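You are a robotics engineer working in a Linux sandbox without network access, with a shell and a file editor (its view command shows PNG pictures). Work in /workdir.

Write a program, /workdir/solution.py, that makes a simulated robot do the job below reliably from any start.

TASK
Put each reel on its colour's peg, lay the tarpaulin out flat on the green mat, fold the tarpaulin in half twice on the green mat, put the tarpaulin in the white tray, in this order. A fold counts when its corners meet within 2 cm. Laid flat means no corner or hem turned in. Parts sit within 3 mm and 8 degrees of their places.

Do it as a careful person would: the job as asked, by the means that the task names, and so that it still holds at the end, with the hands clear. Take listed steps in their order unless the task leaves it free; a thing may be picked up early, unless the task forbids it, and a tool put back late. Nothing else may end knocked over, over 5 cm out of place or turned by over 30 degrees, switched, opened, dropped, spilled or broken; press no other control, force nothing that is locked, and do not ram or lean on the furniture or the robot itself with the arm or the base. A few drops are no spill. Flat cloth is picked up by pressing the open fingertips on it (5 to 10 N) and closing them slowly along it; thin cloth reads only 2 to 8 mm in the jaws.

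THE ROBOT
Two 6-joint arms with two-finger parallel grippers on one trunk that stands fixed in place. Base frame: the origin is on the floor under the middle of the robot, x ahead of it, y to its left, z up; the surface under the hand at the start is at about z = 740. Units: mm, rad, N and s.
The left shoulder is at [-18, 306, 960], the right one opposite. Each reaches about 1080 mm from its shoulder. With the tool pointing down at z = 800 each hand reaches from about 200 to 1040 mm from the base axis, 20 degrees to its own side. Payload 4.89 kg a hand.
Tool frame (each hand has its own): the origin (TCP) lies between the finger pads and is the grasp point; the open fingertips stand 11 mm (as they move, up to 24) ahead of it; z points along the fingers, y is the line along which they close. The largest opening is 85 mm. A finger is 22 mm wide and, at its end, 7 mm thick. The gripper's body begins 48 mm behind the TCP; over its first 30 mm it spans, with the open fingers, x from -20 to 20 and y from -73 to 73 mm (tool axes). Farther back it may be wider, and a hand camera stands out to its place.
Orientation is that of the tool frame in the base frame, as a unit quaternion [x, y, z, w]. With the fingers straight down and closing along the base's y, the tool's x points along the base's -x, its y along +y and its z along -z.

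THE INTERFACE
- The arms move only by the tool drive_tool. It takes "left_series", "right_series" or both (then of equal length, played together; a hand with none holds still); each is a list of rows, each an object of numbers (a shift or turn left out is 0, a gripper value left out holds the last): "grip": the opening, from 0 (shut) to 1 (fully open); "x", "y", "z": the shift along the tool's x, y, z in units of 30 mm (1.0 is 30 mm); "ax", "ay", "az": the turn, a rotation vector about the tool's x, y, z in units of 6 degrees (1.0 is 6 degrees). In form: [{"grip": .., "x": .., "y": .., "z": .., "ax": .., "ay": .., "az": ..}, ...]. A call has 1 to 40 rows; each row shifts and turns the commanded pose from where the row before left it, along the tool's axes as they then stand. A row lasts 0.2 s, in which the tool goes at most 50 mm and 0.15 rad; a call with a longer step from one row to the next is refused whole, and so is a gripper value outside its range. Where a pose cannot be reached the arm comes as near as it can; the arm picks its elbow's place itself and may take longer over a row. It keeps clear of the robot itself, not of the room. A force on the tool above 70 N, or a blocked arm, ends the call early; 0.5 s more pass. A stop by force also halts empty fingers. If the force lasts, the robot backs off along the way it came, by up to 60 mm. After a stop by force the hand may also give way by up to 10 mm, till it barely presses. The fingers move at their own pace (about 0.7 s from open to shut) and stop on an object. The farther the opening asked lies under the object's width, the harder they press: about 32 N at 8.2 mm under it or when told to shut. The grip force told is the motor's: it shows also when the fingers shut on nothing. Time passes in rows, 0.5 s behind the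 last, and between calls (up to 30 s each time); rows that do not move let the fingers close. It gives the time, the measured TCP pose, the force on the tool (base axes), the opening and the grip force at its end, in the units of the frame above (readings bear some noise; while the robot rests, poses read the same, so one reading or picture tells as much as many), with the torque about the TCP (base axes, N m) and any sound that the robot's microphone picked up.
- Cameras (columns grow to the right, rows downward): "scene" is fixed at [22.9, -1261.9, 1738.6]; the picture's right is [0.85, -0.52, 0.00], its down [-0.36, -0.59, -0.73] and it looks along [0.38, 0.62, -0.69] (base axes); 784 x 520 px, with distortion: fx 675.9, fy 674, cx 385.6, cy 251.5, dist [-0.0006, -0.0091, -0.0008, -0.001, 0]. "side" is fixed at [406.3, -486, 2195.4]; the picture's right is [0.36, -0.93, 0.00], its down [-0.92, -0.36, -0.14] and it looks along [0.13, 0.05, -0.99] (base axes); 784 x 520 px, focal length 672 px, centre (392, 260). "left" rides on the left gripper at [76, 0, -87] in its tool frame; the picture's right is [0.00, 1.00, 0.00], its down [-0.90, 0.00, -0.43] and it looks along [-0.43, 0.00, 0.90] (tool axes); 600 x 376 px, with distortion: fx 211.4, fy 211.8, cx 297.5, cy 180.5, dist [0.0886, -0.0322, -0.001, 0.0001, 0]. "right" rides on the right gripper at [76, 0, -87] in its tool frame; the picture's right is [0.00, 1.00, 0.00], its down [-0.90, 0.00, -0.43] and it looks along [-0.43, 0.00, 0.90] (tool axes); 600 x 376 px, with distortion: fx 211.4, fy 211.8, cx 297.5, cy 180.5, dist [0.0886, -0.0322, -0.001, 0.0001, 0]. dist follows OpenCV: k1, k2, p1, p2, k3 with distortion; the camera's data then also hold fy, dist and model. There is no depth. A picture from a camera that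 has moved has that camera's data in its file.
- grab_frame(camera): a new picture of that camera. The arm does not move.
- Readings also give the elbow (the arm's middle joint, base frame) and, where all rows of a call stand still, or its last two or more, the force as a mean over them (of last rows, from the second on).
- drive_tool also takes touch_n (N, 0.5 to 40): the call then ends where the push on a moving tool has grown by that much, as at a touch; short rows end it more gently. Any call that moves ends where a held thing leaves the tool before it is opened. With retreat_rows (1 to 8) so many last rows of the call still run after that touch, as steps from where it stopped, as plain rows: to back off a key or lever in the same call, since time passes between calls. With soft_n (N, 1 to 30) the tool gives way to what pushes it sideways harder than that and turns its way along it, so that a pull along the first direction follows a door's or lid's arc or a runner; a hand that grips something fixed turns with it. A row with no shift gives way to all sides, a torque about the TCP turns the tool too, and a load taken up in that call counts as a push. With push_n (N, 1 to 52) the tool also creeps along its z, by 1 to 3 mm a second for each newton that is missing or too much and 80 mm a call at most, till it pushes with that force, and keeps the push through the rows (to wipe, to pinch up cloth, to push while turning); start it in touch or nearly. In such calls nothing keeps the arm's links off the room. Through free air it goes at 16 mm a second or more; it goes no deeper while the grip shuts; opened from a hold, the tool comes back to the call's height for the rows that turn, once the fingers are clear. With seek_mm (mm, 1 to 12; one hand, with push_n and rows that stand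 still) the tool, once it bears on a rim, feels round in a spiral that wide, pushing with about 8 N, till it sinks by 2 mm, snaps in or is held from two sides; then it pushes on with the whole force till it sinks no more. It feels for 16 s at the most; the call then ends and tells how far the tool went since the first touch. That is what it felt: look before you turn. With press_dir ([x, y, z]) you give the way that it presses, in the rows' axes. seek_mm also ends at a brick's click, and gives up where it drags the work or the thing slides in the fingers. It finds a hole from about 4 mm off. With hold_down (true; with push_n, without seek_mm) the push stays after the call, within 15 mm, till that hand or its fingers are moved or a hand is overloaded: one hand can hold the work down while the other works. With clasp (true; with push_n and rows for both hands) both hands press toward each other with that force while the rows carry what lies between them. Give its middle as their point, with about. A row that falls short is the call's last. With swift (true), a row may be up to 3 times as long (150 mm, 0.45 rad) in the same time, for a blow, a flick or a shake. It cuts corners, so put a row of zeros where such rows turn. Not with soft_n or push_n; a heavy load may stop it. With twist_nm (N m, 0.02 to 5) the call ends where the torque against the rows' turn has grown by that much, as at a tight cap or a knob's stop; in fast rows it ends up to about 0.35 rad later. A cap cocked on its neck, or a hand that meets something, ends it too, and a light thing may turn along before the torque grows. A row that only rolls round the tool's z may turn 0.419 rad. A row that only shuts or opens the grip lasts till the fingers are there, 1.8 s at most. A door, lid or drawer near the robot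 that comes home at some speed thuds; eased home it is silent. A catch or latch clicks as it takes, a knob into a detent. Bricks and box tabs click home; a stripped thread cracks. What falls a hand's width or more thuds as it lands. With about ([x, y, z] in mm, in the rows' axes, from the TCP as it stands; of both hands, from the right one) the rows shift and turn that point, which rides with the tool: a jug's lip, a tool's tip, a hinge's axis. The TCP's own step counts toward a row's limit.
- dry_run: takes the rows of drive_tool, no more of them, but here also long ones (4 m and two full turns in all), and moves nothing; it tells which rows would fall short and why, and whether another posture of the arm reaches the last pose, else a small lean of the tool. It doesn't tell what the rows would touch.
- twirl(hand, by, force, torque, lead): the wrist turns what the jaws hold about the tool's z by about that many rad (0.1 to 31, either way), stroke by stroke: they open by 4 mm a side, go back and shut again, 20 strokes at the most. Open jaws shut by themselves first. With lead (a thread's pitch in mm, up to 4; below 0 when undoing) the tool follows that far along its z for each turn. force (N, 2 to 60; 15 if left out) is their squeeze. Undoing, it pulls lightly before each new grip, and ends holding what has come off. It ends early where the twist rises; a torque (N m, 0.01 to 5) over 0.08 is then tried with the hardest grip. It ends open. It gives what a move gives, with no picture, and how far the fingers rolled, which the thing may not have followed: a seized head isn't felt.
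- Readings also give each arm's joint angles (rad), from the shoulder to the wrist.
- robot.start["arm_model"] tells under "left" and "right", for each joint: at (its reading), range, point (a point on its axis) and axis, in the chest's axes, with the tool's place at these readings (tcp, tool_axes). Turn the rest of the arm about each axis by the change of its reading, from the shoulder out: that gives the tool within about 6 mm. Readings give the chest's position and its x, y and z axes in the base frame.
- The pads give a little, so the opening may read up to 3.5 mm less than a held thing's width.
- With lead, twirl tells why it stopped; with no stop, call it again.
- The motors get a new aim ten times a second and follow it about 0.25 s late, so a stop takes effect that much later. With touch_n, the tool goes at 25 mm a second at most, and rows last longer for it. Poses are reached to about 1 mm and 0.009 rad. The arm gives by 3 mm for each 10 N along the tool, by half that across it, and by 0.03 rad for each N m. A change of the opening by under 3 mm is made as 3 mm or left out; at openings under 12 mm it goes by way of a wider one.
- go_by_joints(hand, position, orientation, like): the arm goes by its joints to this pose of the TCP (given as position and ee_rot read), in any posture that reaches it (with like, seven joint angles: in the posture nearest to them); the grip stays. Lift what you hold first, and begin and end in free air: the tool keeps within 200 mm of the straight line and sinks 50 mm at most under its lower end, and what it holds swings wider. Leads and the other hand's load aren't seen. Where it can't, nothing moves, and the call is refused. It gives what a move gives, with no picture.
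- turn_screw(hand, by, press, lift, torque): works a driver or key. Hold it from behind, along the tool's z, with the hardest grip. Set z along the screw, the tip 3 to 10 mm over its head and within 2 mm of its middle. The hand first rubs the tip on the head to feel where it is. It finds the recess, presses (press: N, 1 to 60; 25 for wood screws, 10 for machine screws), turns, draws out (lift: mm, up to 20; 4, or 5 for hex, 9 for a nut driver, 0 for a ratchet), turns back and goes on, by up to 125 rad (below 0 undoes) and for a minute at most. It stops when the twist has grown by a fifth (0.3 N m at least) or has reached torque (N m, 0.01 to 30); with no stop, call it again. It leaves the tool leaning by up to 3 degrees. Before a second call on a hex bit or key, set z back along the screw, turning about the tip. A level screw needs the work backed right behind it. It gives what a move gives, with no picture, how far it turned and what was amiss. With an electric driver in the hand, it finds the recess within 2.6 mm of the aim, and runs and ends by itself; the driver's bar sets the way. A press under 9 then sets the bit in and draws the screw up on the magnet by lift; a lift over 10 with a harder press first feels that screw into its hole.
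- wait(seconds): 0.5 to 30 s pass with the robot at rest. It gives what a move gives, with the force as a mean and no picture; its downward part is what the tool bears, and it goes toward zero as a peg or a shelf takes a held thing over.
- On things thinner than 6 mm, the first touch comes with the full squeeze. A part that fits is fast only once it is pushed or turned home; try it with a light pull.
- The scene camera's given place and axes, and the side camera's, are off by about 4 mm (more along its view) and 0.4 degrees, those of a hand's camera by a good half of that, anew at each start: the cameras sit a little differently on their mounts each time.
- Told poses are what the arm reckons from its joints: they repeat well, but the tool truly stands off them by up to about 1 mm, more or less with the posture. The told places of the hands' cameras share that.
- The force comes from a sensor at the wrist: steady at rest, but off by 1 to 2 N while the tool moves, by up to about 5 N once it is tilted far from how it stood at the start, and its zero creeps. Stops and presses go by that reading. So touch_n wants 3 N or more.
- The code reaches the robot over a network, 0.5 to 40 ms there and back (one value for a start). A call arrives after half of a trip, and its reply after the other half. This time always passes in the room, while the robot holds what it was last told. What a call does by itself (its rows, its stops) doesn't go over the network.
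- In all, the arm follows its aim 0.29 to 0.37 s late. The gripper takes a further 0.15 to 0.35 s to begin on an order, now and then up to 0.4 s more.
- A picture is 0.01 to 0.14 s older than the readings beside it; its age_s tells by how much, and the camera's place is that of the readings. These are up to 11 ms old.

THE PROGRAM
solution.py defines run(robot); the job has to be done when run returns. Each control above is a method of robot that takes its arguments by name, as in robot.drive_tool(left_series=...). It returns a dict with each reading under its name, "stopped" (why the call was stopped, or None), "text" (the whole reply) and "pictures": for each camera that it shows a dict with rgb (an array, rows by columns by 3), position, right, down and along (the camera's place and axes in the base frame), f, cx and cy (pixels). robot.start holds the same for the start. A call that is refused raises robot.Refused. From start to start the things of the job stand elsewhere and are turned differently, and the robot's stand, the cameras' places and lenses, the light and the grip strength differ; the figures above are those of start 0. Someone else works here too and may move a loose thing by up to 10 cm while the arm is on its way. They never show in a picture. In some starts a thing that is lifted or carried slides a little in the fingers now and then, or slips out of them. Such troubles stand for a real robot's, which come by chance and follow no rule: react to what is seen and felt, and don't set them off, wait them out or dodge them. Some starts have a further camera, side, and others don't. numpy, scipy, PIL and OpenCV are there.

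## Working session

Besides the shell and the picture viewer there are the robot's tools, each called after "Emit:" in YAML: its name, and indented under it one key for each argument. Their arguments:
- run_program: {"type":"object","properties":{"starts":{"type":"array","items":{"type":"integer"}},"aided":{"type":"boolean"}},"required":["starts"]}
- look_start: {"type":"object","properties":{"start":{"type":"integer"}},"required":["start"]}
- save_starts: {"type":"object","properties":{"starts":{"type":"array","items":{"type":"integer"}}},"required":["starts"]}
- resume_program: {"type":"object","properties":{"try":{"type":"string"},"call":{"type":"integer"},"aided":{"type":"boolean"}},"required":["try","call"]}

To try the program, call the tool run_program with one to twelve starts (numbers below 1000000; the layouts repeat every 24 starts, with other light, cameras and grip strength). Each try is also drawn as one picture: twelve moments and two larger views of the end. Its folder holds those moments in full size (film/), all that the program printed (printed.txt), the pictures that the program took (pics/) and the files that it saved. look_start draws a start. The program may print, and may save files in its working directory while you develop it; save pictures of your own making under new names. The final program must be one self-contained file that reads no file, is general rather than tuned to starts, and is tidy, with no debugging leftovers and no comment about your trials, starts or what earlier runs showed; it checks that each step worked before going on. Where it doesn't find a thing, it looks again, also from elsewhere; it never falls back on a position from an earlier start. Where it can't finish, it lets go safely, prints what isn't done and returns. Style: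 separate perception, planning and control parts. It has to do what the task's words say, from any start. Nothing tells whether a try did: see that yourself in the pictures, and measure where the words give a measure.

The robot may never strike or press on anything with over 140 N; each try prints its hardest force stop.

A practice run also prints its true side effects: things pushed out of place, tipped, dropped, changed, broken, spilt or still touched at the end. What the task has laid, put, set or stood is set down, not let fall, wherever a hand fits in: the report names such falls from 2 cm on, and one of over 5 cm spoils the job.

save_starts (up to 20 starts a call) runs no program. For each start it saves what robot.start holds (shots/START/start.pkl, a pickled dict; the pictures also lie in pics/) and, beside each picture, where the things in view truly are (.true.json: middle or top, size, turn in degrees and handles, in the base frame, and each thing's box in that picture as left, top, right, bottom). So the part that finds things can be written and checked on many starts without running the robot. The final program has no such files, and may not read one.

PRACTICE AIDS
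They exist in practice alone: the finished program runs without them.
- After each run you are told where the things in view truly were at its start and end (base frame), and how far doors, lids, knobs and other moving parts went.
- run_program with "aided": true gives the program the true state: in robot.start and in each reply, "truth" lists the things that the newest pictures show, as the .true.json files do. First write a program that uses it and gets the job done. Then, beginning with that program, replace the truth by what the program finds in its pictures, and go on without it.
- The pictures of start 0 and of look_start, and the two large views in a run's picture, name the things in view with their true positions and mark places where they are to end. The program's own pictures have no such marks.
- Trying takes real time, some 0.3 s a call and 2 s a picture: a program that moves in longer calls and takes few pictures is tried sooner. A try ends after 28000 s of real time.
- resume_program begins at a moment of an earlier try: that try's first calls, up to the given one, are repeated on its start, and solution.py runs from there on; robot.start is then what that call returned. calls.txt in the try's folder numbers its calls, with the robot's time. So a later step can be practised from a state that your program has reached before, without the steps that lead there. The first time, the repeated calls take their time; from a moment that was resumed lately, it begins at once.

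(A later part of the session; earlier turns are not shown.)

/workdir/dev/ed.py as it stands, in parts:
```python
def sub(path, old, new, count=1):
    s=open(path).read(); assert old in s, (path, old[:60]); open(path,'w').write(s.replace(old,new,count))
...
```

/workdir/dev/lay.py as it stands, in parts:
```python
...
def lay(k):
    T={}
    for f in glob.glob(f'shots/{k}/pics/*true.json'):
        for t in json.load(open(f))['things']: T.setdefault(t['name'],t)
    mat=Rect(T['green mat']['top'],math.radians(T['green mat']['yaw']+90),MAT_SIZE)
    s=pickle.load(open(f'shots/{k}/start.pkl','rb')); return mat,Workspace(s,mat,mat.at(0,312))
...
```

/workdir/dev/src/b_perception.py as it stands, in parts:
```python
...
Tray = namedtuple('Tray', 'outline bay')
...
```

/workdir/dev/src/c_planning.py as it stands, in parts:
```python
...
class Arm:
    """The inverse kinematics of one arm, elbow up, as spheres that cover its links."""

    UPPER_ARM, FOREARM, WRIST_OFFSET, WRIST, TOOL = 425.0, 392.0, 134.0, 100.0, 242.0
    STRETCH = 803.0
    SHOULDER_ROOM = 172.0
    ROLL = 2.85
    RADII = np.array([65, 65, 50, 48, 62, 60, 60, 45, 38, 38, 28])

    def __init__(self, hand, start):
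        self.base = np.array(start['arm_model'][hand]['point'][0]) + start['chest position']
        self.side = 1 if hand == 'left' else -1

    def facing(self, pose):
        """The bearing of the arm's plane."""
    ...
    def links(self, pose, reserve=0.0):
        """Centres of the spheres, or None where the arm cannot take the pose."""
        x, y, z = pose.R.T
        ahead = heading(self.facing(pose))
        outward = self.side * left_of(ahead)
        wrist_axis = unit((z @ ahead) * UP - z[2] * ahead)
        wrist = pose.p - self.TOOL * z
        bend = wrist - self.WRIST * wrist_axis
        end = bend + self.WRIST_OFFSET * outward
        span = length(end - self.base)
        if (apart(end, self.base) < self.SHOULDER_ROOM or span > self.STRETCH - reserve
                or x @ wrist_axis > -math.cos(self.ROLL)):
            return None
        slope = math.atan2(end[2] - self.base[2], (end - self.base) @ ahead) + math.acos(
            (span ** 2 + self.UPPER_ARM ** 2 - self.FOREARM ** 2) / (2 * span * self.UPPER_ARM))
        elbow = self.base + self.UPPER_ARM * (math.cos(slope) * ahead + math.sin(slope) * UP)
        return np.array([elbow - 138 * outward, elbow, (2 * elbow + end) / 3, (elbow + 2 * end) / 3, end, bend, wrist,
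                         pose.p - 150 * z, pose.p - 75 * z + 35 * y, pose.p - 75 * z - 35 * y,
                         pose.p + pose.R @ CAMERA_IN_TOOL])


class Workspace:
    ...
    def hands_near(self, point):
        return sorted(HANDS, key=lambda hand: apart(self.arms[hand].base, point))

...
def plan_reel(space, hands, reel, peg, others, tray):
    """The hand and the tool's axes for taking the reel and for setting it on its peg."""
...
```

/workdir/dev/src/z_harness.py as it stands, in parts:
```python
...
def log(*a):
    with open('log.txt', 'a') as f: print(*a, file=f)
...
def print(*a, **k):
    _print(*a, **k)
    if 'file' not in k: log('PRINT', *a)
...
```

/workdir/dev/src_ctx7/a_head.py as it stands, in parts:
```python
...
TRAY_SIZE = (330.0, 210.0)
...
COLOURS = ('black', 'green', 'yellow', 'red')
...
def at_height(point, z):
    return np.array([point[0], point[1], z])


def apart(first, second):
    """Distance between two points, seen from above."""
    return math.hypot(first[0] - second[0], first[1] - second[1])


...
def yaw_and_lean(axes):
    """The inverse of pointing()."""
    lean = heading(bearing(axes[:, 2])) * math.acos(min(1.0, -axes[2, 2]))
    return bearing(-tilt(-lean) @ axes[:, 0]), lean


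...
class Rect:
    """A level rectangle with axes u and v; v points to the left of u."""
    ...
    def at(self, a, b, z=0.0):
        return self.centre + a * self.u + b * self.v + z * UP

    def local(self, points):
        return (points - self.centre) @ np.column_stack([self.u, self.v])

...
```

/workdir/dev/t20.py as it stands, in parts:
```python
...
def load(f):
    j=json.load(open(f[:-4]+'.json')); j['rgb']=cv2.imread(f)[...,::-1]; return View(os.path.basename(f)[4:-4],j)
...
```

```bash
cd /workdir; cat dev/src/b_perception.py; cat dev/src/z_harness.py dev/v0.py dev/v3.py
```

```text
# ======================================================================
# Perception
# ======================================================================

Blob = namedtuple('Blob', 'centre area outline surround')
Tray = namedtuple('Tray', 'outline bay')
Sheet = namedtuple('Sheet', 'rect corners outline')


def greenness(rgb):
    return (rgb[..., 1] - np.maximum(rgb[..., 0], rgb[..., 2])) / rgb.max(-1)


class View:
    """One picture with the geometry of its camera."""

    def __init__(self, camera, picture):
        self.rgb = np.asarray(picture['rgb'], np.float32) / 255
        self.position = np.array(picture['position'], float)
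        self.axes = np.array([picture['right'], picture['down'], picture['along']], float)
        self.matrix = np.array([[picture['f'], 0, picture['cx']],
                                [0, picture.get('fy', picture['f']), picture['cy']],
                                [0, 0, 1]], float)
        self.distortion = np.array(picture.get('dist', np.zeros(5)), float)
        self.finger_slope = 0.12 if camera in HANDS else math.inf
        coarse = cv2.resize(self.rgb, None, fx=0.25, fy=0.25, interpolation=cv2.INTER_AREA) + 1e-3
        mat = coarse[greenness(coarse) > 0.12]
        self.mat_brightness = float(np.percentile(mat[:, 1], 65)) if len(mat) > 400 else 0.31
        self.mat_greenness = float(np.median(greenness(mat))) if len(mat) > 400 else 0.28

    def remounted(self, mount):
        """This view with its camera shifted (mm) and turned (mrad) along its own axes."""
        view = copy.copy(self)
        view.position = self.position + mount[:3] @ self.axes
        view.axes = turn(mount[3:] / 1000) @ self.axes
        return view

    def project(self, points):
        """Pixels of the points, and whether each is in the picture and clear of the fingers."""
        local = (points - self.position) @ self.axes.T
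        depth = np.maximum(local[..., 2], 1e-3)
        x, y = np.clip(local[..., 0] / depth, -2, 2), np.clip(local[..., 1] / depth, -2, 2)
        k1, k2, p1, p2, k3 = self.distortion
        r2 = x * x + y * y
        radial = 1 + r2 * (k1 + r2 * (k2 + r2 * k3))
        bent = np.stack([x * radial + 2 * p1 * x * y + p2 * (r2 + 2 * x * x),
                         y * radial + 2 * p2 * x * y + p1 * (r2 + 2 * y * y)], -1)
        pixels = bent * self.matrix.diagonal()[:2] + self.matrix[:2, 2]
        inside = np.all((pixels > 1) & (pixels < np.array(self.rgb.shape[1::-1]) - 2), -1)
        return pixels, inside & (r2 < 2.4) & (y < self.finger_slope)

    def sample(self, points):
        """Colours at a grid of points, and whether each point is seen."""
        pixels, seen = self.project(points)
        colours = cv2.remap(self.rgb, np.float32(pixels), None, cv2.INTER_CUBIC)
        return np.clip(colours, 1e-3, 1), seen

    def on_plane(self, pixels, z):
        flat = cv2.undistortPointsIter(np.float64(pixels).reshape(-1, 1, 2), self.matrix, self.distortion,
                                       None, None, (cv2.TERM_CRITERIA_COUNT, 20, 0)).reshape(-1, 2)
        rays = np.column_stack([flat, np.ones(len(flat))]) @ self.axes
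        return self.position + rays * ((z - self.position[2]) / rays[:, 2])[:, None]


class TopView:
    """A view laid out on a level plane, in cells of step mm."""

    def __init__(self, view, area, z, step=1.0):
        a, b = (np.arange(-half, half, step) for half in area.size / 2)
        self.area, self.z, self.step, self.eye = area, z, step, view.position
        self.mat_greenness = view.mat_greenness
        self.points = area.at(a[:, None, None], b[None, :, None], z)
        colours, self.seen = view.sample(self.points)
        self.rgb = cv2.GaussianBlur(colours, (0, 0), 0.8) / view.mat_brightness

    def mask(self, colour):
        red, green, blue = np.moveaxis(self.rgb, -1, 0)
        bright = self.rgb.max(-1)
        saturation = 1 - self.rgb.min(-1) / bright
        if colour == 'green':
            found = (greenness(self.rgb) > 0.12) & (green - red > 0.27 * bright) & (bright > 0.3)
        elif colour == 'vivid green':
            found = (greenness(self.rgb) > self.mat_greenness + 0.1) & (bright > 0.45)
        elif colour == 'blue':
            found = (blue - green > 0.11 * bright) & (blue - red > np.where(bright < 2.2, 0.2, 0.42) * bright)
        elif colour == 'red':
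            found = red - np.maximum(green, blue) > 0.5 * bright
        elif colour == 'yellow':
            found = (np.minimum(red, green) - blue > 0.42 * bright) & (red > 0.85 * green)
        elif colour == 'deep black':
            found = (bright < 0.48) & ((saturation < 0.33) | (bright < 0.2))
        else:
            found = (bright < 0.68) & (saturation < 0.33)
        return found & self.seen

    def columns(self, columns):
        """The cells in which upright cylinders, each (place, radius, top), show."""
        covered = np.zeros(self.seen.shape, np.uint8)
        for place, radius, top in columns:
            for z in np.arange(TRAY_FLOOR_Z, top + 1, 2.0):
                scale = (self.eye[2] - self.z) / (self.eye[2] - z)
                cell = (self.area.local(self.eye + scale * (place - self.eye)) + self.area.size / 2) / self.step
                cv2.circle(covered, (round(cell[1]), round(cell[0])), round(radius * scale / self.step), 1, -1)
        return covered > 0

    def blobs(self, mask, least_area, gap=3.0, speck=3.0):
        """The patches of mask, largest first, with gaps closed and specks removed."""
        mask = np.uint8(mask)
        for operation, size in ((cv2.MORPH_CLOSE, gap), (cv2.MORPH_OPEN, speck)):
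            mask = cv2.morphologyEx(mask, operation, self._disc(size))
        found = []
        for contour in cv2.findContours(mask, cv2.RETR_EXTERNAL, cv2.CHAIN_APPROX_NONE)[0]:
            if cv2.contourArea(contour) * self.step ** 2 < least_area:
                continue
            inside = cv2.drawContours(np.zeros_like(mask), [contour], 0, 1, -1)
            ring = (cv2.dilate(inside, self._disc(14)) > cv2.dilate(inside, self._disc(6))) & self.seen
            found.append(Blob(centre=self.points[inside > 0].mean(0),
                              area=inside.sum() * self.step ** 2,
                              outline=self.points[contour[:, 0, 1], contour[:, 0, 0]],
                              surround=np.median(self.rgb[ring].min(-1)) if ring.any() else 0.0))
        return sorted(found, key=lambda blob: -blob.area)

    def _disc(self, diameter):
        cells = 2 * int(diameter / self.step / 2) + 1
        return cv2.getStructuringElement(cv2.MORPH_ELLIPSE, (cells, cells))


def find_mat(views):
    """The mat, with v pointing to the end at which the tarpaulin lies, and the tarpaulin's middle."""
    tops = [TopView(view, Rect((600, 0), 0.0, (1400, 2200)), MAT_Z, 3.0) for view in views]
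    green = tops[0].blobs(np.any([top.mask('green') for top in tops], 0), 50000, gap=15, speck=30)
    blue = tops[0].blobs(np.any([top.mask('blue') for top in tops], 0), 15000, speck=15)
    if not green or not blue:
        return None
    seen = Rect.around(green[0].outline)
    tarp = min(blue, key=lambda blob: apart(blob.centre, seen.centre) / blob.area).centre
    seen = seen.facing(-left_of(tarp - seen.centre))
    a, b = seen.local(green[0].outline).T
    near, far = (np.median(a[side * a > seen.size[0] / 2 - 25]) for side in (-1, 1))
    end = np.median(b[b < 25 - seen.size[1] / 2])
    return Rect(seen.at((near + far) / 2, end + MAT_SIZE[1] / 2), seen.angle, MAT_SIZE), tarp


def shades(colour):
    """The masks in which a thing of this colour may stand out from the mat or from a shadow."""
    return {'green': ('vivid green', 'green'), 'black': ('black', 'deep black')}.get(colour, (colour,))


def round_patches(view, area, colour, z, ignored=()):
    """Patches of this colour, apart from the ignored columns, that have about the size of a reel or a peg's disc."""
    top = TopView(view, area, z, 1.5)
    masks = [top.mask(shade) & ~top.columns(ignored) for shade in shades(colour)]
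    patches = [patch for speck in (8, 19) for mask in masks
               for patch in top.blobs(mask, 220 if ignored else 350, gap=7, speck=speck)]
    return [patch for patch in patches if patch.area < 2400 and Rect.around(patch.outline).size.max() < 75]


def find_pegs(view, area):
    """Rough places of the pegs: patches on white, one of each colour, that make an even row."""
    patches = [[patch.centre for patch in round_patches(view, area, colour, TRAY_FLOOR_Z + 4) if patch.surround > 1.1]
               for colour in COLOURS]

    def unevenness(places):
        places = np.array(places)
        along = places @ np.linalg.svd(places - places.mean(0))[2][0]
        steps = np.diff(places[np.argsort(along)], axis=0)
        return np.linalg.norm(steps - steps.mean(0), axis=1).max() + abs(length(steps.mean(0)) - TRAY_SIZE[1] / 4.25)

    row = min(itertools.product(*patches), key=unevenness, default=None)
    return dict(zip(COLOURS, row)) if row and unevenness(row) < 25 else None


def peg_columns(peg, margin):
    return [(peg, DISC_RADIUS + margin, TRAY_FLOOR_Z), (peg, PEG_RADIUS + margin, PEG_TOP_Z)]


def find_reel(view, area, colour, pegs, vain_places):
    """Rough place of the reel of this colour, if it is seen off its peg and off the places looked at in vain."""
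    patches = round_patches(view, area, colour, MAT_Z + REEL_HEIGHT / 2, peg_columns(pegs[colour], 5))
    patches = [patch for patch in patches if all(apart(patch.centre, place) > 25 for place in vain_places)]
    best = max(patches, key=lambda patch: patch.area ** 1.5 / Rect.around(patch.outline).size.max() ** 2, default=None)
    return None if best is None else best.centre


def find_fallen_reel(view, guess, colour, pegs, seated):
    """The square that a reel on its side shows from above, or None; pegs may hide a part of it."""
    top = TopView(view, Rect(guess, 0.0, (110, 110)), MAT_Z + REEL_RADIUS + 4)
    hidden = top.columns(peg_columns(pegs[colour], 1.5) + [(peg, PEG_RADIUS, PEG_TOP_Z) for peg in pegs.values()]
                         + [(pegs[name], REEL_RADIUS, TRAY_FLOOR_Z + REEL_HEIGHT) for name in seated])
    cells = np.stack(np.meshgrid(*[np.arange(-28.0, 29)] * 2, [0.0], indexing='ij'), -1)[:, :, 0]
    fits = []
    for shade, angle in itertools.product(shades(colour), np.radians(np.arange(0, 90, 3))):
        own = cv2.morphologyEx(np.uint8(top.mask(shade)), cv2.MORPH_CLOSE, np.ones((5, 5))) * 2.0 - 1
        outside = np.abs(Rect((0, 0), angle, (0, 0)).local(cells)).max(-1) - (REEL_RADIUS + REEL_HEIGHT / 2) / 2
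        square = np.clip(-outside, -1, 1) * (outside < 4)
        votes = np.where(hidden, 0.0, own)
        score = cv2.filter2D(votes, -1, np.maximum(square, 0)) + cv2.filter2D(np.maximum(votes, 0), -1, 2 * np.minimum(square, 0))
        best = np.unravel_index(score.argmax(), score.shape)
        fits.append((score[best], top.points[best], angle))
    score, centre, angle = max(fits, key=lambda fit: fit[0])
    return Rect(centre, angle, (2 * REEL_RADIUS,) * 2) if score > 170 else None


def find_circle(view, guess, radius):
    """Centre and rim pixels of a level circle that lies within a few mm of guess, or None."""
    angles = np.linspace(0, 2 * math.pi, 72, endpoint=False)
    spokes = np.array([heading(angle) for angle in angles])
    centre = guess
    for slack in (6.0, 2.5):
        radii = np.arange(radius - slack, radius + slack, 0.1)
        points = centre + spokes[:, None] * radii[None, :, None]
        colours, seen = view.sample(points)
        edges = np.linalg.norm(gaussian_filter1d(colours, 6, axis=1, order=1, mode='nearest'), axis=-1)
        rim = points[np.arange(len(angles)), edges.argmax(1)][seen.all(1)]
        if len(rim) < 50:
            return None
        fit = least_squares(lambda c, rim=rim: np.linalg.norm(rim[:, :2] - c[:2], axis=1) - c[2],
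                            [*centre[:2], radius], loss='cauchy', f_scale=0.3)
        centre = at_height(fit.x, guess[2])
    on_rim = abs(fit.fun) < 0.7
    if on_rim.sum() < 42 or abs(fit.x[2] - radius) > 1.3:
        return None
    return centre, view.project(rim[on_rim])[0]


def find_round_top(view, guess, colour, radius, reach):
    """Like find_circle, for a round face of this colour within reach of guess."""
    patches = round_patches(view, Rect(guess, 0.0, (2 * reach + 60,) * 2), colour, guess[2])
    circles = (find_circle(view, patch.centre, radius) for patch in patches if apart(patch.centre, guess) < reach)
    return max(filter(None, circles), key=lambda circle: len(circle[1]), default=None)


def fit_mount(sightings):
    """The camera's error on its mount that makes views of the same discs agree, and the discs' places.

    Each sighting is (view, colour, rough centre, rim pixels). Returns None if they are too few or disagree.
    """
    if len({id(sighting[0]) for sighting in sightings}) < 3:
        return None
    rough = {colour: centre[:2] for _, colour, centre, _ in sightings}
    colours = list(rough)

    def misfit(x):
        centres = dict(zip(colours, x[7:].reshape(-1, 2)))
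        rims = [np.linalg.norm(view.remounted(x[:6]).on_plane(pixels, TRAY_FLOOR_Z)[:, :2] - centres[colour], axis=1)
                - x[6] for view, colour, _, pixels in sightings]
        return np.concatenate(rims + [x[:3] / 2, x[3:6] / 4])

    x = least_squares(misfit, np.concatenate([np.zeros(6), [DISC_RADIUS], *rough.values()])).x
    if np.std(misfit(x)) > 0.8:
        return None
    return x[:6], {colour: at_height(centre, TRAY_FLOOR_Z) for colour, centre in zip(colours, x[7:].reshape(-1, 2))}


def reel_is_seated(view, peg, colour):
    """Whether, seen from aslant, the reel shows beyond its disc just as far as a seated one does."""
    away = unit(at_height(peg - view.position, 0.0))
    slope = apart(peg, view.position) / (view.position[2] - TRAY_FLOOR_Z - REEL_HEIGHT)
    shares = []
    for height in (REEL_HEIGHT, REEL_HEIGHT + 14 / slope):
        far_side = Rect(peg + away * (REEL_RADIUS - 5), bearing(away), (4, 12))
        shares.append(TopView(view, far_side, TRAY_FLOOR_Z + height).mask(colour).mean())
    return shares[0] > 0.5 > shares[1]


def find_tray(view, pegs):
    """The tray, which extends from the row of pegs to the side that is white."""
    places = np.array([at_height(place, 0.0) for place in pegs.values()])
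    middle = places.mean(0)
    row = np.linalg.svd(places - middle)[2][0]

    def whiteness(way):
        top = TopView(view, Rect(middle + 100 * way, bearing(way), (80, 140)), TRAY_FLOOR_Z, 4.0)
        return np.median(top.rgb[top.seen].min(-1)) if top.seen.any() else 0.0

    way = max((left_of(row), -left_of(row)), key=whiteness)
    if whiteness(way) < 1.2:
        return None
    return Tray(Rect(middle + PEGS_TO_TRAY * way, bearing(way), TRAY_SIZE),
                Rect(middle + PEGS_TO_BAY * way, bearing(way), BAY_SIZE))


def find_table_edge(view, mat, side):
    """The frame on the table's front edge, level with the mat's middle and with u pointing inward; or None."""
    top = TopView(view, Rect(mat.at(-mat.size[0] / 2 - 55, side), mat.angle, (80, 460)), TABLE_Z)
    clear = (top.seen & ~top.mask('blue') & ~top.mask('green')).all(0)
    steps = np.linalg.norm(gaussian_filter1d(top.rgb, 1.0, axis=0, order=1), axis=-1)
    points = top.points[steps.argmax(0), np.arange(len(clear))][clear]
    if len(points) < 60:
        return None
    depth, along = mat.local(points).T
    fit = least_squares(lambda line: np.append(line[0] + line[1] * (along - side) - depth, 300 * line[1]),
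                        [np.median(depth), 0], loss='cauchy')
    if np.mean(abs(fit.fun) < 1.5) < 0.6:
        return None
    return Rect(mat.at(fit.x[0] - fit.x[1] * side, 0), mat.angle - fit.x[1], (0, 0))


def corner_of(outline, outward):
    """Where the two edges meet that form the outline's corner in the direction outward."""
    reach = outline @ outward
    tip = outline[reach > reach.max() - 1].mean(0)
    offsets = outline - tip
    near = abs(np.linalg.norm(offsets, axis=1) - 20) < 14
    edges = [outline[near & (side * offsets @ left_of(outward) > 0), :2] for side in (-1, 1)]
    if min(map(len, edges)) < 8:
        return tip
    normals = [np.linalg.svd(edge - edge.mean(0))[2][1] for edge in edges]
    meeting = np.linalg.lstsq(normals, [normal @ edge.mean(0) for normal, edge in zip(normals, edges)], rcond=None)[0]
    return at_height(meeting, tip[2]) if apart(meeting, tip) < 7 else tip


def find_sheet(view, expected, z):
    """The tarpaulin near the expected rectangle, with its axes named as those of that rectangle."""
    top = TopView(view, expected.grown(170), z)
    patches = top.blobs(top.mask('blue'), 6000, gap=5, speck=0)
    if not patches:
        return None
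    outline = patches[0].outline
    rect = Rect.around(outline).facing(expected.u)
    corners = np.array([corner_of(outline, heading(rect.angle + (2 * k - 3) * math.pi / 4)) for k in range(4)])
    return sheet_with(corners, outline)


def sheet_with(corners, outline):
    along_u = (corners[1] + corners[2] - corners[0] - corners[3]) / 2
    along_v = (corners[2] + corners[3] - corners[0] - corners[1]) / 2
    rect = Rect(corners.mean(0), bearing(along_u - left_of(along_v)), (length(along_u), length(along_v)))
    return Sheet(rect, corners, outline)


def straightened(sheet, flat):
    """The sheet as it would lie if its near hem did not droop, with the sides as long as those of flat."""
    corners = sheet.corners.copy()
    for near, far in ((0, 1), (3, 2)):
        corners[near] = corners[far] + unit(corners[near] - corners[far]) * apart(flat.corners[near], flat.corners[far])
    return sheet_with(corners, sheet.outline)


def sheet_facing(sheet, direction):
    """The same sheet, with its axes and corners renamed so that u is nearest to direction."""
    rect = sheet.rect.facing(direction)
    quarters = round((rect.angle - sheet.rect.angle) / (math.pi / 2))
    return sheet._replace(rect=rect, corners=np.roll(sheet.corners, -quarters, axis=0))


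def find_corner(view, guess, outward):
    """The corner of the tarpaulin that lies near guess beside the shut fingers, or None."""
    view = copy.copy(view)
    view.finger_slope = 0.5
    top = TopView(view, Rect(guess, 0.0, (130, 130)), guess[2], 0.7)
    patches = top.blobs(top.mask('blue'), 500, gap=3, speck=0)
    corner = corner_of(patches[0].outline, outward) if patches else None
    return corner if patches and apart(corner, guess) < 45 else None




# ---------------------------------------------------------------- dev harness
import time as _time, traceback as _tb, pickle as _pk
np.set_printoptions(precision=1, suppress=True, linewidth=200)
_STARTS = [(555,-81),(559,399),(459,456),(562,486),(453,476),(442,472),(488,478),(481,432),(565,346),(635,371),(571,491),(631,499),(443,407),(504,473),(480,364),(618,452),(569,317),(485,430),(555,294),(427,363),(548,463),(434,354),(480,447),(593,432)]
def log(*a):
    with open('log.txt', 'a') as f: print(*a, file=f)
class _Robot:
    def __init__(s, r):
        s.r = r; s.start = r.start; s.Refused = r.Refused; s.truth = r.start.get('truth'); s.n = 0; s.t0 = _time.time(); s.clock = 0
    def __getattr__(s, k):
        f = getattr(s.r, k)
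        def call(**kw):
            s.n += 1
            r = f(**kw)
            s.clock = r.get('clock', s.clock)
            if r.get('truth'): s.truth = r['truth']
            hs = [h for h in HANDS if f'{h}_series' in kw]
            if k == 'dry_run': log('  dry', r['text'][:60]); s.n -= 1
            elif k == 'grab_frame': log(f'  #{s.n} grab {kw["camera"]}')
            else: log(f'  #{s.n} t{s.clock} r{_time.time()-s.t0:.0f} {len(kw[hs[0]+"_series"]) if hs else k} rows', {a: b for a, b in kw.items() if 'series' not in a}, *[(h[0], r[h+'_position'], r[h+'_force'], r[h+'_opening']) for h in hs], ('STOP ' + r['stopped'][:150]) if r.get('stopped') else '')
            return r
        return call
    def thing(s, name):
        return next((t for t in s.truth or [] if t['name'] == name), None)
def _tarp(R, tag):
    t = R.thing('tarpaulin')
    if not t: return
    c = np.array(t['own_corners'])
    g = {f'{i}{j}': (c[i]-c[j]).round().astype(int).tolist() for i in range(4) for j in range(i+1, 4) if np.linalg.norm(c[i]-c[j]) < 100}
    log('TARP', tag, c.astype(int).tolist(), 'top', t['top_z'], 'open', t['lies_open'], g, 'MAX', round(max([np.linalg.norm(v) for v in g.values()] + [0]), 1))
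def _after(cls, name, fn):
    old = getattr(cls, name)
    def new(self, *a, **k):
        r = old(self, *a, **k); fn(self, r, *a, **k); return r
    setattr(cls, name, new)
def _before(cls, name, fn):
    old = getattr(cls, name)
    def new(self, *a, **k):
        fn(self, *a, **k); return old(self, *a, **k)
    setattr(cls, name, new)
def _rect(r): return f'[{r.centre[:2]} {math.degrees(r.angle):.1f} {r.size}]'
def _m(job, r, exp):
    log('SHEET', job.folds_done, _rect(job.sheet.rect), 'exp', _rect(exp), job.sheet.corners[:, :2].round().astype(int).tolist())
    _tarp(job.rig.robot, f'f{job.folds_done}')
_after(Job, 'measure', _m)
_after(Job, 'survey', lambda j, r: log('SURVEY mat', _rect(j.space.mat), 'limit', round(j.space.limit), 'bay', _rect(j.tray.bay), 'tray', _rect(j.tray.outline), {k: v[:2] for k, v in j.reels.items()}))
_after(Job, 'calibrate', lambda j, r, h: log('CALIB', h, j.rig.mounts.get(h), {k: v[:2] for k, v in j.pegs.items()}))
def _tk(rig, hand, pose, opening=None, spare=None):
    t = [x['centre'] for x in rig.robot.truth or [] if 'reel' in x['name'] and apart(x['centre'], pose.p) < 20]
    log('TAKE', hand, pose.p, np.degrees(yaw_and_lean(pose.R)[0]).round(), 'true', t)
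_before(Rig, 'take_reel', _tk)
_after(Rig, 'seat_reel', lambda rig, r, hand, pose: log('SEAT', r, pose.p, rig.pose(hand).p - pose.p))
_before(Rig, 'slide', lambda rig, p: log('SLIDE', {h: (q[0].p[:2], q[-1].p[:2]) for h, q in p.paths.items()}, _rect(p.result)))
def _pn(rig, r, p):
    log('PINCH', r, {h: (p.spots[h][:2], round(math.degrees(yaw_and_lean(p.axes[h])[0])), (yaw_and_lean(p.axes[h])[1][:2]*10).round(), rig.opening(h), rig.tips(h) - p.spots[h]) for h in p.spots}, 'dir', round(math.degrees(bearing(p.direction)), 1), np.array(p.track)[[2, -1], 0])
    rig.last_plan = p
_after(Rig, 'pinch', _pn)
WATCH = False
def _true_gaps(rig, plan):
    t = rig.robot.thing('tarpaulin')
    if not t: return None
    c = np.array(t['own_corners'], float)
    tips = {h: rig.tips(h) for h in HANDS}
    along = unit(at_height(tips['left'] - tips['right'], 0)); d = left_of(along) * math.copysign(1, left_of(along) @ plan.direction)
    return [((x - tips['right']) @ along, (x - tips['right']) @ d, x[2] - MAT_Z) for x in c]
def _cg(job, r, plan):
    tg = _true_gaps(job.rig, plan)
    log('TENT', job.folds_done, 'seen', None if r is None else r.round(1).tolist(), 'true', None if tg is None else np.array(tg).round(1).tolist(), 'span', round(apart(job.rig.tips('left'), job.rig.tips('right')), 1), 'open', [job.rig.opening(h) for h in HANDS])
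_after(Job, 'corner_gaps', _cg)
_before(Job, 'rescue', lambda j, c, sq, up: log('RESCUE', c, _rect(sq), up))
_after(Rig, 'press', lambda rig, r, poses, o, f: log('PRESS', o, f, {h[0]: (rig.force(h), (rig.pose(h).R.T @ rig.readings[h + '_torque'] * 1000).round(), round(rig.tips(h)[2] - MAT_Z, 1), round(1000 * rig.pose(h).R[2, 1])) for h in poses}))
_after(Rig, 'tauten', lambda rig, r, spots: log('TAUT', length(r['left']), rig.force('left'), rig.force('right')))
_co = Job.corner_offset
def _co2(j, plan, side):
    r = _co(j, plan, side); log('OFFS', side, r, 'other', _co(j, plan, -side), 'flap', round(flap(j.sheet, plan.grasp), 1), 'lean', plan.stations[-1].lean); return r
Job.corner_offset = _co2
_after(Rig, 'take_hem', lambda rig, r, plan, n: log('HOLD', r, {k: np.round(v, 1) for k, v in plan.grips.items()}, 'open', [rig.opening(h) for h in HANDS]))
_before(Job, 'fold_again', lambda j: log('SHIFT', j.lower_shift, j.open_side))
_print = print
def print(*a, **k):
    _print(*a, **k)
    if 'file' not in k: log('PRINT', *a)
_run = run
def run(robot):
    k = min(range(24), key=lambda i: apart(_STARTS[i], robot.start['left_position']))
    v = variant(k); globals().update(v)
    log('LAYOUT', k, v, _time.strftime('%H:%M:%S'))
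    R = _Robot(robot)
    try: (globals().get('experiment') or _run)(R)
    except Exception: log('CRASH', _tb.format_exc()); _print('CRASH')
    log('END', _time.strftime('%H:%M:%S'), R.clock)
def variant(k): return {}
def variant(k): return {}
_seat = Job.seat; _dropped = set()
def _drop(job, colour, plan):
    if colour in _dropped: return _seat(job, colour, plan)
    _dropped.add(colour); rig = job.rig; h = plan.hand
    rng = np.random.default_rng(int(abs(job.reels[colour][0]) * 1000) % 99991)
    above = reel_pose(at_height(job.pegs[colour], REEL_CARRY_Z), plan.place_axes)
    way = rig.space.routes({h: rig.pose(h)}, {h: camera_over(job.pegs[colour], above)})[h] + [above]
    rows = rows_along({h: rig.pose(h)}, {h: way}, 40)[h]
    k = int(len(rows) * rng.uniform(0.55, 1.0)) + 1
    rows = rows[:k]; rows[max(0, k - 3)]['grip'] = 0.5
    rig.drive({h: rows}); rig.view('scene')
    t = [x for x in rig.robot.truth if x['name'].startswith(colour + ' strap')]
    log('DROP', colour, t and job.tray.outline.local(np.array(t[0]['centre'])).round(), t and t[0]['centre'][2])
    raise Failed('test drop')
Job.seat = _drop
def experiment(R):
    job = Job(R); job.survey()
    for c in COLOURS:
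        try: job.put_on_peg(c); log('DROP ok')
        except Failed as f: log('DROP FAILED', f)
    job.let_go()
```

```bash
cd /workdir; cat dev/ed.py dev/lay.py dev/t15.py dev/lp.py dev/xb.sh dev/x9.py dev/sm.py dev/lg.sh
```

```text
def sub(path, old, new, count=1):
    s=open(path).read(); assert old in s, (path, old[:60]); open(path,'w').write(s.replace(old,new,count))
def cut(path, start, end, new):
    s=open(path).read(); i=s.index(start); j=s.index(end,i) if end else len(s); open(path,'w').write(s[:i]+new+s[j:])
A,B,C,D,E,Z=['/workdir/dev/src/'+n for n in ('a_head.py','b_perception.py','c_planning.py','d_control.py','e_job.py','z_harness.py')]
exec(open('/workdir/dev/lp.py').read())
np.set_printoptions(precision=2,suppress=True,linewidth=200)
def lay(k):
    T={}
    for f in glob.glob(f'shots/{k}/pics/*true.json'):
        for t in json.load(open(f))['things']: T.setdefault(t['name'],t)
    mat=Rect(T['green mat']['top'],math.radians(T['green mat']['yaw']+90),MAT_SIZE)
    s=pickle.load(open(f'shots/{k}/start.pkl','rb')); return mat,Workspace(s,mat,mat.at(0,312))
def why(space,hand,pose):
    arm=space.arms[hand]
    x,y,z=pose.R.T
    ahead=heading(arm.facing(pose)); outward=arm.side*left_of(ahead)
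    wa=unit((z@ahead)*UP-z[2]*ahead); wrist=pose.p-arm.TOOL*z; bend=wrist-arm.WRIST*wa; end=bend+arm.WRIST_OFFSET*outward
    span=length(end-arm.base); roll=math.acos(np.clip(-(x@wa),-1,1))
    l=arm.links(pose,-13)
    wall=None if l is None else np.max(space.mat.local(l)[:,1]+Arm.RADII)-space.limit
    return round(span), round(roll,2), None if wall is None else round(wall)
exec(open('/workdir/dev/lay.py').read())
for k in (0,1,2,4,5,6,8,9,10,11,13):
    mat,space=lay(k)
    side=np.clip(mat.local(40*left_of(heading(0)))[1],-97,97)
    g=Station(mat.at(-215,side,745),mat.angle,SCOOP_LEAN)
    sh=sheet_with(np.array([mat.at(-235,side-86),mat.at(40,side-68),mat.at(34,side+112),mat.at(-235,side+86)]),None)
    t=time.time(); p=next(second_fold_plans(space,sh,g,-1),None)
    sh=sheet_with(Rect(mat.at(-170,side),mat.angle,(137,180)).corners(),None)
    q=next(stow_plans(space,sh,g,1,Rect(mat.at(43,-335),mat.angle,BAY_SIZE)),None)
    print(k,round(side),[x and ({h:np.round(v,1) for h,v in x.grips.items()},round(x.stations[-1].lean,2)) for x in (p,q)],round(time.time()-t,1))
import sys,pickle,json,glob,time,os
exec(''.join(open(f).read() for f in sorted(glob.glob('/workdir/dev/src/[a-e]_*.py'))))
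np.set_printoptions(precision=2,suppress=True,linewidth=200)
def pic(f):
    f=f.replace('.png',''); d=json.load(open(f+'.json')); d['rgb']=cv2.imread(f+'.png')[:,:,::-1].copy()
    return View(f.split('_')[-1],d)
def show(ims,cols=None,name='dev/o.jpg'):
    ims=[np.uint8(np.clip(i if i.ndim==3 else np.repeat(i[...,None],3,2),0,1)*255)[:,:,::-1] for i in map(np.float32,ims)]
    h=max(i.shape[0] for i in ims); w=max(i.shape[1] for i in ims)
    ims=[cv2.copyMakeBorder(i,0,h-i.shape[0]+2,0,w-i.shape[1]+2,0) for i in ims]; cols=cols or len(ims)
    while len(ims)%cols: ims.append(np.zeros_like(ims[0]))
    cv2.imwrite('/workdir/'+name,np.vstack([np.hstack(ims[i:i+cols]) for i in range(0,len(ims),cols)]),[1,92])
#!/bin/bash
cd /workdir; cat dev/xlib.py $1 > dev/_x.py; dev/build.sh dev/_x.py; ls runs | tail -1
PARENT = '034'
DEFAULTS = {}
PARAMS = {35: {}, 36: {'FOLD_ASIDE': 45., 'LONE_ASIDE': 20.}}
def _cs(rig, r, paths):
    rig.view('scene'); _tarp(rig.robot, 'carry')
_after(Rig, 'carry', _cs)
def experiment(job):
    job.measure(Rect((620.4, -457.6), math.radians(40.6), (181.5, 273.3)))
    job.open_side = -job.space.mat.v; job.lower_shift = -job.space.mat.u
    job.fold_again()
    job.stow()
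#!/usr/bin/env python3
import sys,glob,re
for d in sorted(glob.glob(f'/workdir/runs/{sys.argv[1]}*')):
    L=open(d+'/log.txt').read().replace('np.float64','').replace('array','').split('\n'); out=[]
    for l in L:
        l=re.sub(r'\s+',' ',l)
        if l.startswith('LAYOUT'): out.append('\n'+d.split('/')[-1]+' '+l[7:-9])
        elif re.match('TARP f[12]',l): out.append(l[5:7]+':'+l.split()[-1])
        elif l.startswith('SHEET 2'): last=re.findall(r'\[[^][]*\]',l)[1]
        elif l.startswith('TENT'): out.append('T'+l.split(' true')[0][11:].replace(' ',''))
        elif l.startswith('OFFS'): out.append('\n    '+l.split(' flap')[0][5:]+' lean'+l.split('lean')[1][:5])
        elif l.startswith('HOLD'): out.append('\n  H'+l[5:].replace("'left': ",'L').replace("'right': ",'R').replace(' ','').replace('(','').replace(')',''))
        elif l.startswith(('PRINT','CRASH')): out.append('\n  '+l[6:150])
        elif 'STOP' in l and 'touch_n' not in l: out.append('\n  '+l[:30]+l[l.index('STOP'):][:120])
        elif l.startswith('END'): out.append('t='+l.split()[-1]+' size '+locals().get('last',''))
    print(' '.join(out),end='')
print()
#!/bin/bash
for d in /workdir/runs/$1*; do grep -E "^(${P:-LAYOUT|TARP f[12]|OFFS|WANT|HOLD|PRINT|CRASH|END})" $d/log.txt | sed -e 's/np.float64//g; s/array//g; s/ exp \[\[[^]]*\][^]]*\]\]//; s/ top \([0-9.]*\) open [0-9.]* {.*} MAX/ top \1 MAX/; s/ true .*span/ span/; s/, /,/g' | cut -c1-${2:-200}; grep STOP $d/log.txt | grep -v touch_n | cut -c1-300; done
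```

```bash
cd /workdir; cat > /tmp/e.py <<'EOF'
exec(open('dev/ed.py').read())
sub(C,"    SHOULDER_ROOM = 172.0\n","    SHOULDER_ROOM = 166.0\n")
sub(C,"""        if (apart(end, self.base) < self.SHOULDER_ROOM or span > self.STRETCH - reserve
                or x @ wrist_axis > -math.cos(self.ROLL)):""","""        if (apart(end, self.base) < self.SHOULDER_ROOM - 0.1 * (end[2] - self.base[2]) or span > self.STRETCH - reserve
                or x @ wrist_axis > -math.cos(self.ROLL)):""")
EOF
python3 /tmp/e.py; python3 dev/t15.py
cat > dev/t24.py <<'EOF'
exec(open('/workdir/dev/lay.py').read())
for k in range(24):
    T={}
    for f in glob.glob(f'shots/{k}/pics/*true.json'):
        for t in json.load(open(f))['things']: T.setdefault(t['name'],t)
    if k==0: print(list(T)); print(T.get('white tray'))
    mat,space=lay(k)
    print(k, mat.centre[:2].round(), round(math.degrees(mat.angle)), [ (n[:5], mat.local(np.array(t.get('centre',t.get('top')))).round()) for n,t in T.items() if 'reel' in n or 'peg' in n])
EOF
python3 dev/t24.py
```

```text
0 -97 [({'right': array([-30. ,  -0.2])}, -0.2), ({'right': array([30., -0.])}, np.float64(-0.6))] 0.1
1 -97 [({'left': array([66., -0.]), 'right': array([-66.,   0.])}, -0.2), ({'left': array([70., -0.]), 'right': array([-70.,  -0.])}, np.float64(0.7))] 0.1
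2 -97 [({'left': array([66., -0.]), 'right': array([-66.,   0.])}, -0.2), ({'left': array([70., -0.]), 'right': array([-70.,  -0.])}, np.float64(0.7))] 0.1
4 -97 [({'left': array([66., -0.]), 'right': array([-66.,   0.])}, -0.2), ({'left': array([70., -0.]), 'right': array([-70.,  -0.])}, np.float64(0.7))] 0.1
5 -97 [({'left': array([66. , -0.2]), 'right': array([-66. ,   0.2])}, -0.2), ({'left': array([70. , -0.2]), 'right': array([-70. ,   0.1])}, np.float64(0.7))] 0.1
6 -97 [({'left': array([66., -0.]), 'right': array([-66. ,   0.1])}, -0.2), ({'left': array([70., -0.]), 'right': array([-70.,  -0.])}, np.float64(0.7))] 0.1
8 -97 [({'left': array([66., -0.]), 'right': array([-66.,   0.])}, -0.2), ({'left': array([70., -0.]), 'right': array([-70.,  -0.])}, np.float64(0.7))] 0.1
9 -97 [({'left': array([66., -0.]), 'right': array([-66.,   0.])}, -0.2), ({'left': array([70., -0.]), 'right': array([-70.,  -0.])}, np.float64(0.7))] 0.1
10 -97 [({'left': array([66., -0.]), 'right': array([-66.,   0.])}, -0.2), ({'left': array([70., -0.]), 'right': array([-70.,  -0.])}, np.float64(0.7))] 0.1
11 -97 [({'left': array([66., -0.]), 'right': array([-66. ,   0.5])}, -0.2), ({'left': array([70., -0.]), 'right': array([-70.,  -0.])}, np.float64(0.7))] 0.1
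13 -97 [({'left': array([66., -0.]), 'right': array([-66.,   0.])}, -0.2), ({'left': array([70., -0.]), 'right': array([-70.,  -0.])}, np.float64(0.7))] 0.1
['red strap reel', 'yellow strap reel', 'green strap reel', 'black strap reel', 'tarpaulin', 'green mat', 'white tray', 'bearing packet', 'spare servo', 'spares box left side', 'spares box left back ear', 'spares box left front ear']
{'name': 'white tray', 'top': [430.0, -706.0, 745.0], 'size': [198.0, 242.0], 'yaw': -135.0}
0 [ 636. -438.] -45 [('red s', array([ 112., -149.])), ('yello', array([  -1., -134.])), ('green', array([-103.,   60.])), ('black', array([-102., -112.]))]
1 [760. 190.] 0 [('red s', array([-13., -39.])), ('yello', array([ 105., -147.])), ('green', array([30., 83.])), ('black', array([  20., -123.]))]
2 [710. 240.] 0 [('red s', array([ 32., -15.])), ('yello', array([ 76., -70.])), ('green', array([ -40., -103.])), ('black', array([ 109., -157.]))]
3 [710. 240.] 0 [('red s', array([ -33., -128.])), ('yello', array([-86., -71.])), ('green', array([-121.,    1.])), ('black', array([  65., -123.]))]
4 [710. 290.] 0 [('red s', array([ 90., -85.])), ('yello', array([ 16., -78.])), ('green', array([ 131., -185.])), ('black', array([-79.,  -9.]))]
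5 [660. 290.] 0 [('red s', array([-55., -61.])), ('yello', array([ -89., -133.])), ('green', array([ 35., -80.])), ('black', array([  83., -152.]))]
6 [760. 240.] 0 [('red s', array([  25., -149.])), ('yello', array([-28.,  -5.])), ('green', array([-53., -86.])), ('black', array([114., -97.]))]
7 [760. 190.] 0 [('red s', array([  54., -144.])), ('yello', array([-62.,  -2.])), ('green', array([-51., -70.])), ('black', array([-119.,  -90.]))]
8 [560. 140.] 0 [('red s', array([  5., -90.])), ('yello', array([  64., -110.])), ('green', array([-52., -76.])), ('black', array([-37., -11.]))]
9 [710. 140.] 0 [('red s', array([ -49., -117.])), ('yello', array([60., -6.])), ('green', array([-95., -37.])), ('black', array([  58., -143.]))]
10 [710. 190.] 0 [('red s', array([-21., -97.])), ('yello', array([69., 33.])), ('green', array([ 84., -62.])), ('black', array([  4., -42.]))]
11 [810. 240.] 0 [('red s', array([ 51., -13.])), ('yello', array([  21., -185.])), ('green', array([-40.,  -5.])), ('black', array([ 11., -93.]))]
12 [710. 240.] 0 [('red s', array([ 25., -71.])), ('yello', array([-101.,   -3.])), ('green', array([ -28., -174.])), ('black', array([77., 10.]))]
13 [660. 190.] 0 [('red s', array([ 0., 15.])), ('yello', array([ -8., -81.])), ('green', array([111., -11.])), ('black', array([-54.,  -6.]))]
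14 [560. 140.] 0 [('red s', array([ 155., -162.])), ('yello', array([-112., -139.])), ('green', array([ 4., -3.])), ('black', array([ 10., -80.]))]
15 [710. 240.] 0 [('red s', array([126., -89.])), ('yello', array([-87., -73.])), ('green', array([ 120., -143.])), ('black', array([ -84., -151.]))]
16 [710. 140.] 0 [('red s', array([119., -26.])), ('yello', array([ -61., -150.])), ('green', array([  37., -145.])), ('black', array([-135.,  -45.]))]
17 [660. 290.] 0 [('red s', array([ -60., -128.])), ('yello', array([ 38., -49.])), ('green', array([57., 37.])), ('black', array([ -39., -182.]))]
18 [710. 140.] 0 [('red s', array([ -33., -129.])), ('yello', array([118., -48.])), ('green', array([ 129., -178.])), ('black', array([-5., 47.]))]
19 [560. 140.] 0 [('red s', array([ 13., -67.])), ('yello', array([ -38., -128.])), ('green', array([-68.,  98.])), ('black', array([ 95., -96.]))]
20 [710. 190.] 0 [('red s', array([ -9., -22.])), ('yello', array([-38., -80.])), ('green', array([ -78., -165.])), ('black', array([ 58., -47.]))]
21 [710. 190.] 0 [('red s', array([-25., -33.])), ('yello', array([  60., -102.])), ('green', array([ -79., -149.])), ('black', array([-113.,   63.]))]
22 [660. 190.] 0 [('red s', array([ 83., -12.])), ('yello', array([ 68., -93.])), ('green', array([ 123., -126.])), ('black', array([ -6., -44.]))]
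23 [810. 240.] 0 [('red s', array([ -32., -174.])), ('yello', array([  56., -148.])), ('green', array([  0., -59.])), ('black', array([19., 23.]))]
```

```bash
cd /workdir; grep -E "^(SURVEY|CALIB)" runs/034_start0/log.txt | sed 's/array//g'; cat > dev/t25.py <<'EOF'
exec(open('/workdir/dev/lay.py').read())
import re
mat,space=lay(0)
L=open('runs/034_start0/log.txt').read()
from numpy import array
l=[x for x in L.split('\n') if x.startswith('CALIB')][-1]
pegs={k:at_height(v,745) for k,v in eval(l[l.index('{'):]).items()}
l=[x for x in L.split('\n') if x.startswith('SURVEY')][-1]
reels={k:at_height(v,755) for k,v in eval(l[l.index('{'):]).items()}
tray=Tray(Rect(mat.at(5,-335),mat.angle,TRAY_SIZE),None)
for c in COLOURS:
    p=plan_reel(space,space.hands_near(mat.centre),reels[c],pegs[c],[v for k,v in reels.items() if k!=c],tray)
    print(c,p and (p.hand,round(math.degrees(p.yaw)),np.round(yaw_and_lean(p.place_axes)[0],2),yaw_and_lean(p.place_axes)[1]))
EOF
python3 dev/t25.py; ls runs | tail -30; P='DROP|RESCUE|TAKE|PRINT' dev/lg.sh 039_start56
```

```text
CALIB left [ 3.1 -1.2  2.7 -1.8 -2.4 -1.4] {'black': ([ 263.5, -642.9]), 'green': ([ 298.1, -608.2]), 'yellow': ([ 332.7, -573.7]), 'red': ([ 367.4, -539.2])}
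CALIB right [ 1.2 -1.5 -4.6 -1.4 -3.7  2.8] {'black': ([ 262.5, -641.8]), 'green': ([ 297.2, -607.2]), 'yellow': ([ 331.8, -572.5]), 'red': ([ 366.4, -537.9])}
SURVEY mat [[ 637.5 -440.5] -45.0 [330. 410.]] limit 417 bay [[ 432.8 -706. ] -45.3 [240. 198.]] tray [[ 406.1 -679. ] -45.3 [330. 210.]] {'yellow': ([ 541.6, -536.4]), 'green': ([ 609.7, -325.5]), 'black': ([ 487. , -447.4]), 'red': ([ 609.8, -628.2])}
black ('right', 45, np.float64(0.79), array([0., 0., 0.]))
green ('right', 45, np.float64(0.79), array([0., 0., 0.]))
yellow ('right', 45, np.float64(0.79), array([0., 0., 0.]))
red ('right', 45, np.float64(0.79), array([0., 0., 0.]))
034_start19
034_start6
035_start0
036_start0
037_start241
037_start242
037_start244
037_start245
037_start247
037_start248
037_start249
037_start263
038_start242
038_start243
038_start245
038_start252
038_start254
038_start255
038_start256
038_start258
038_start260
038_start261
038_start262
038_start263
039_start48
039_start49
039_start52
039_start56
039_start59
039_start61
TAKE left [522.3 129.4 771. ] 90.0 true [[523.0,128.0,755.0]]
DROP black [-108.   48.] 758.0
PRINT The black reel: test drop.
RESCUE black [[ 451.1 -150.5] 0.0 [29. 29.]] True
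TAKE left [ 451.1 -150.5  775.5] -165.0 true [[452.0,-151.0,758.0]]
PRINT The black reel: the fingers missed it.
RESCUE black [[ 451.2 -150.6] 0.0 [29. 29.]] True
TAKE left [ 451.2 -150.6  775.5] -165.0 true [[452.0,-151.0,758.0]]
PRINT The black reel: the fingers missed it.
RESCUE black [[ 451.1 -150.5] 0.0 [29. 29.]] True
TAKE left [ 451.1 -150.5  775.5] 30.0 true [[452.0,-151.0,758.0]]
PRINT The black reel: the fingers missed it.
RESCUE black [[ 450.9 -150.6] 0.0 [29. 29.]] True
TAKE left [ 450.9 -150.6  775.5] 30.0 true [[452.0,-151.0,758.0]]
PRINT The black reel: the fingers missed it.
RESCUE black [[ 450.8 -150.7] 0.0 [29. 29.]] True
TAKE left [ 450.8 -150.7  775.5] 165.0 true [[452.0,-151.0,758.0]]
PRINT The black reel: the fingers missed it.
RESCUE black [[ 450.9 -150.6] 0.0 [29. 29.]] True
TAKE left [ 450.9 -150.6  775.5] 15.0 true [[452.0,-151.0,758.0]]
PRINT The black reel: the fingers missed it.
RESCUE black [[ 450.7 -150.8] 0.0 [29. 29.]] True
TAKE left [ 450.7 -150.8  775.5] 0.0 true [[451.0,-151.0,758.0]]
PRINT The black reel: the fingers missed it.
DROP FAILED the black reel could not be put on its peg
TAKE left [507.2  64.  771. ] 15.0 true [[508.0,63.0,755.0]]
DROP green [-96. 157.] 755.0
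PRINT The green reel: test drop.
TAKE left [463.  -41.4 771. ] 90.0 true [[463.0,-42.0,755.0]]
DROP ok
TAKE left [623.5  30.5 771. ] 135.0 true [[624.0,29.0,755.0]]
DROP yellow [  3. 207.] 757.0
PRINT The yellow reel: test drop.
RESCUE yellow [[561.4   9.5] 81.0 [29. 29.]] False
TAKE left [561.4   9.5 772.5] 81.0 true [[562.0,9.0,757.0]]
TAKE left [560.9 174.7 771. ] 90.0 true [[561.0,174.0,755.0]]
PRINT The yellow reel: it did not go down over the peg.
TAKE left [560.7 175.4 771. ] 90.0 true [[561.0,174.0,755.0]]
PRINT The yellow reel: it did not go down over the peg.
TAKE left [562.3 175.5 771. ] 90.0 true [[563.0,174.0,755.0]]
PRINT The yellow reel: it did not go down over the peg.
TAKE left [562.4 175.7 771. ] 90.0 true [[563.0,175.0,755.0]]
PRINT The yellow reel: it did not go down over the peg.
TAKE left [562.  175.8 771. ] 90.0 true [[562.0,175.0,755.0]]
PRINT The yellow reel: it did not go down over the peg.
TAKE left [562.5 176.3 771. ] 90.0 true [[562.0,175.0,755.0]]
PRINT The yellow reel: it did not go down over the peg.
DROP FAILED the yellow reel could not be put on its peg
TAKE left [564.4  50.4 771. ] 90.0 true [[565.0,49.0,755.0]]
DROP red [  1. 244.] 755.0
PRINT The red reel: test drop.
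TAKE left [445.8 -42.9 771. ] 90.0 true []
DROP ok
```

```bash
cd /workdir; grep -E "^(SURVEY|CALIB)" runs/039_start56/log.txt | sed 's/array//g'; grep -A6 -E "^TAKE left \[45" runs/039_start56/log.txt | sed 's/array//g' | grep -E "TAKE|touch_n" | cut -c1-260
```

```text
CALIB right [ 2.5  0.3 -0.6 -1.5 -4.1  3. ] {'black': ([ 440.7, -269.6]), 'green': ([ 440.5, -220.5]), 'yellow': ([ 440.4, -171.4]), 'red': ([ 440.4, -122.3])}
CALIB left [-0.1  2.6  4.3  4.1 -4.3 -4.3] {'black': ([ 439.7, -267.9]), 'green': ([ 439.7, -218.9]), 'yellow': ([ 439.7, -169.8]), 'red': ([ 439.8, -120.7])}
SURVEY mat [[554. 134.] 0.0 [330. 410.]] limit 436 bay [[ 597.8 -198.3] 0.2 [240. 198.]] tray [[ 559.8 -198.4] 0.2 [330. 210.]] {'red': ([561.5,  45.4]), 'green': ([502.8,  60.5]), 'black': ([517.4, 125.9]), 'yellow': ([620.7,  25.8])}
```

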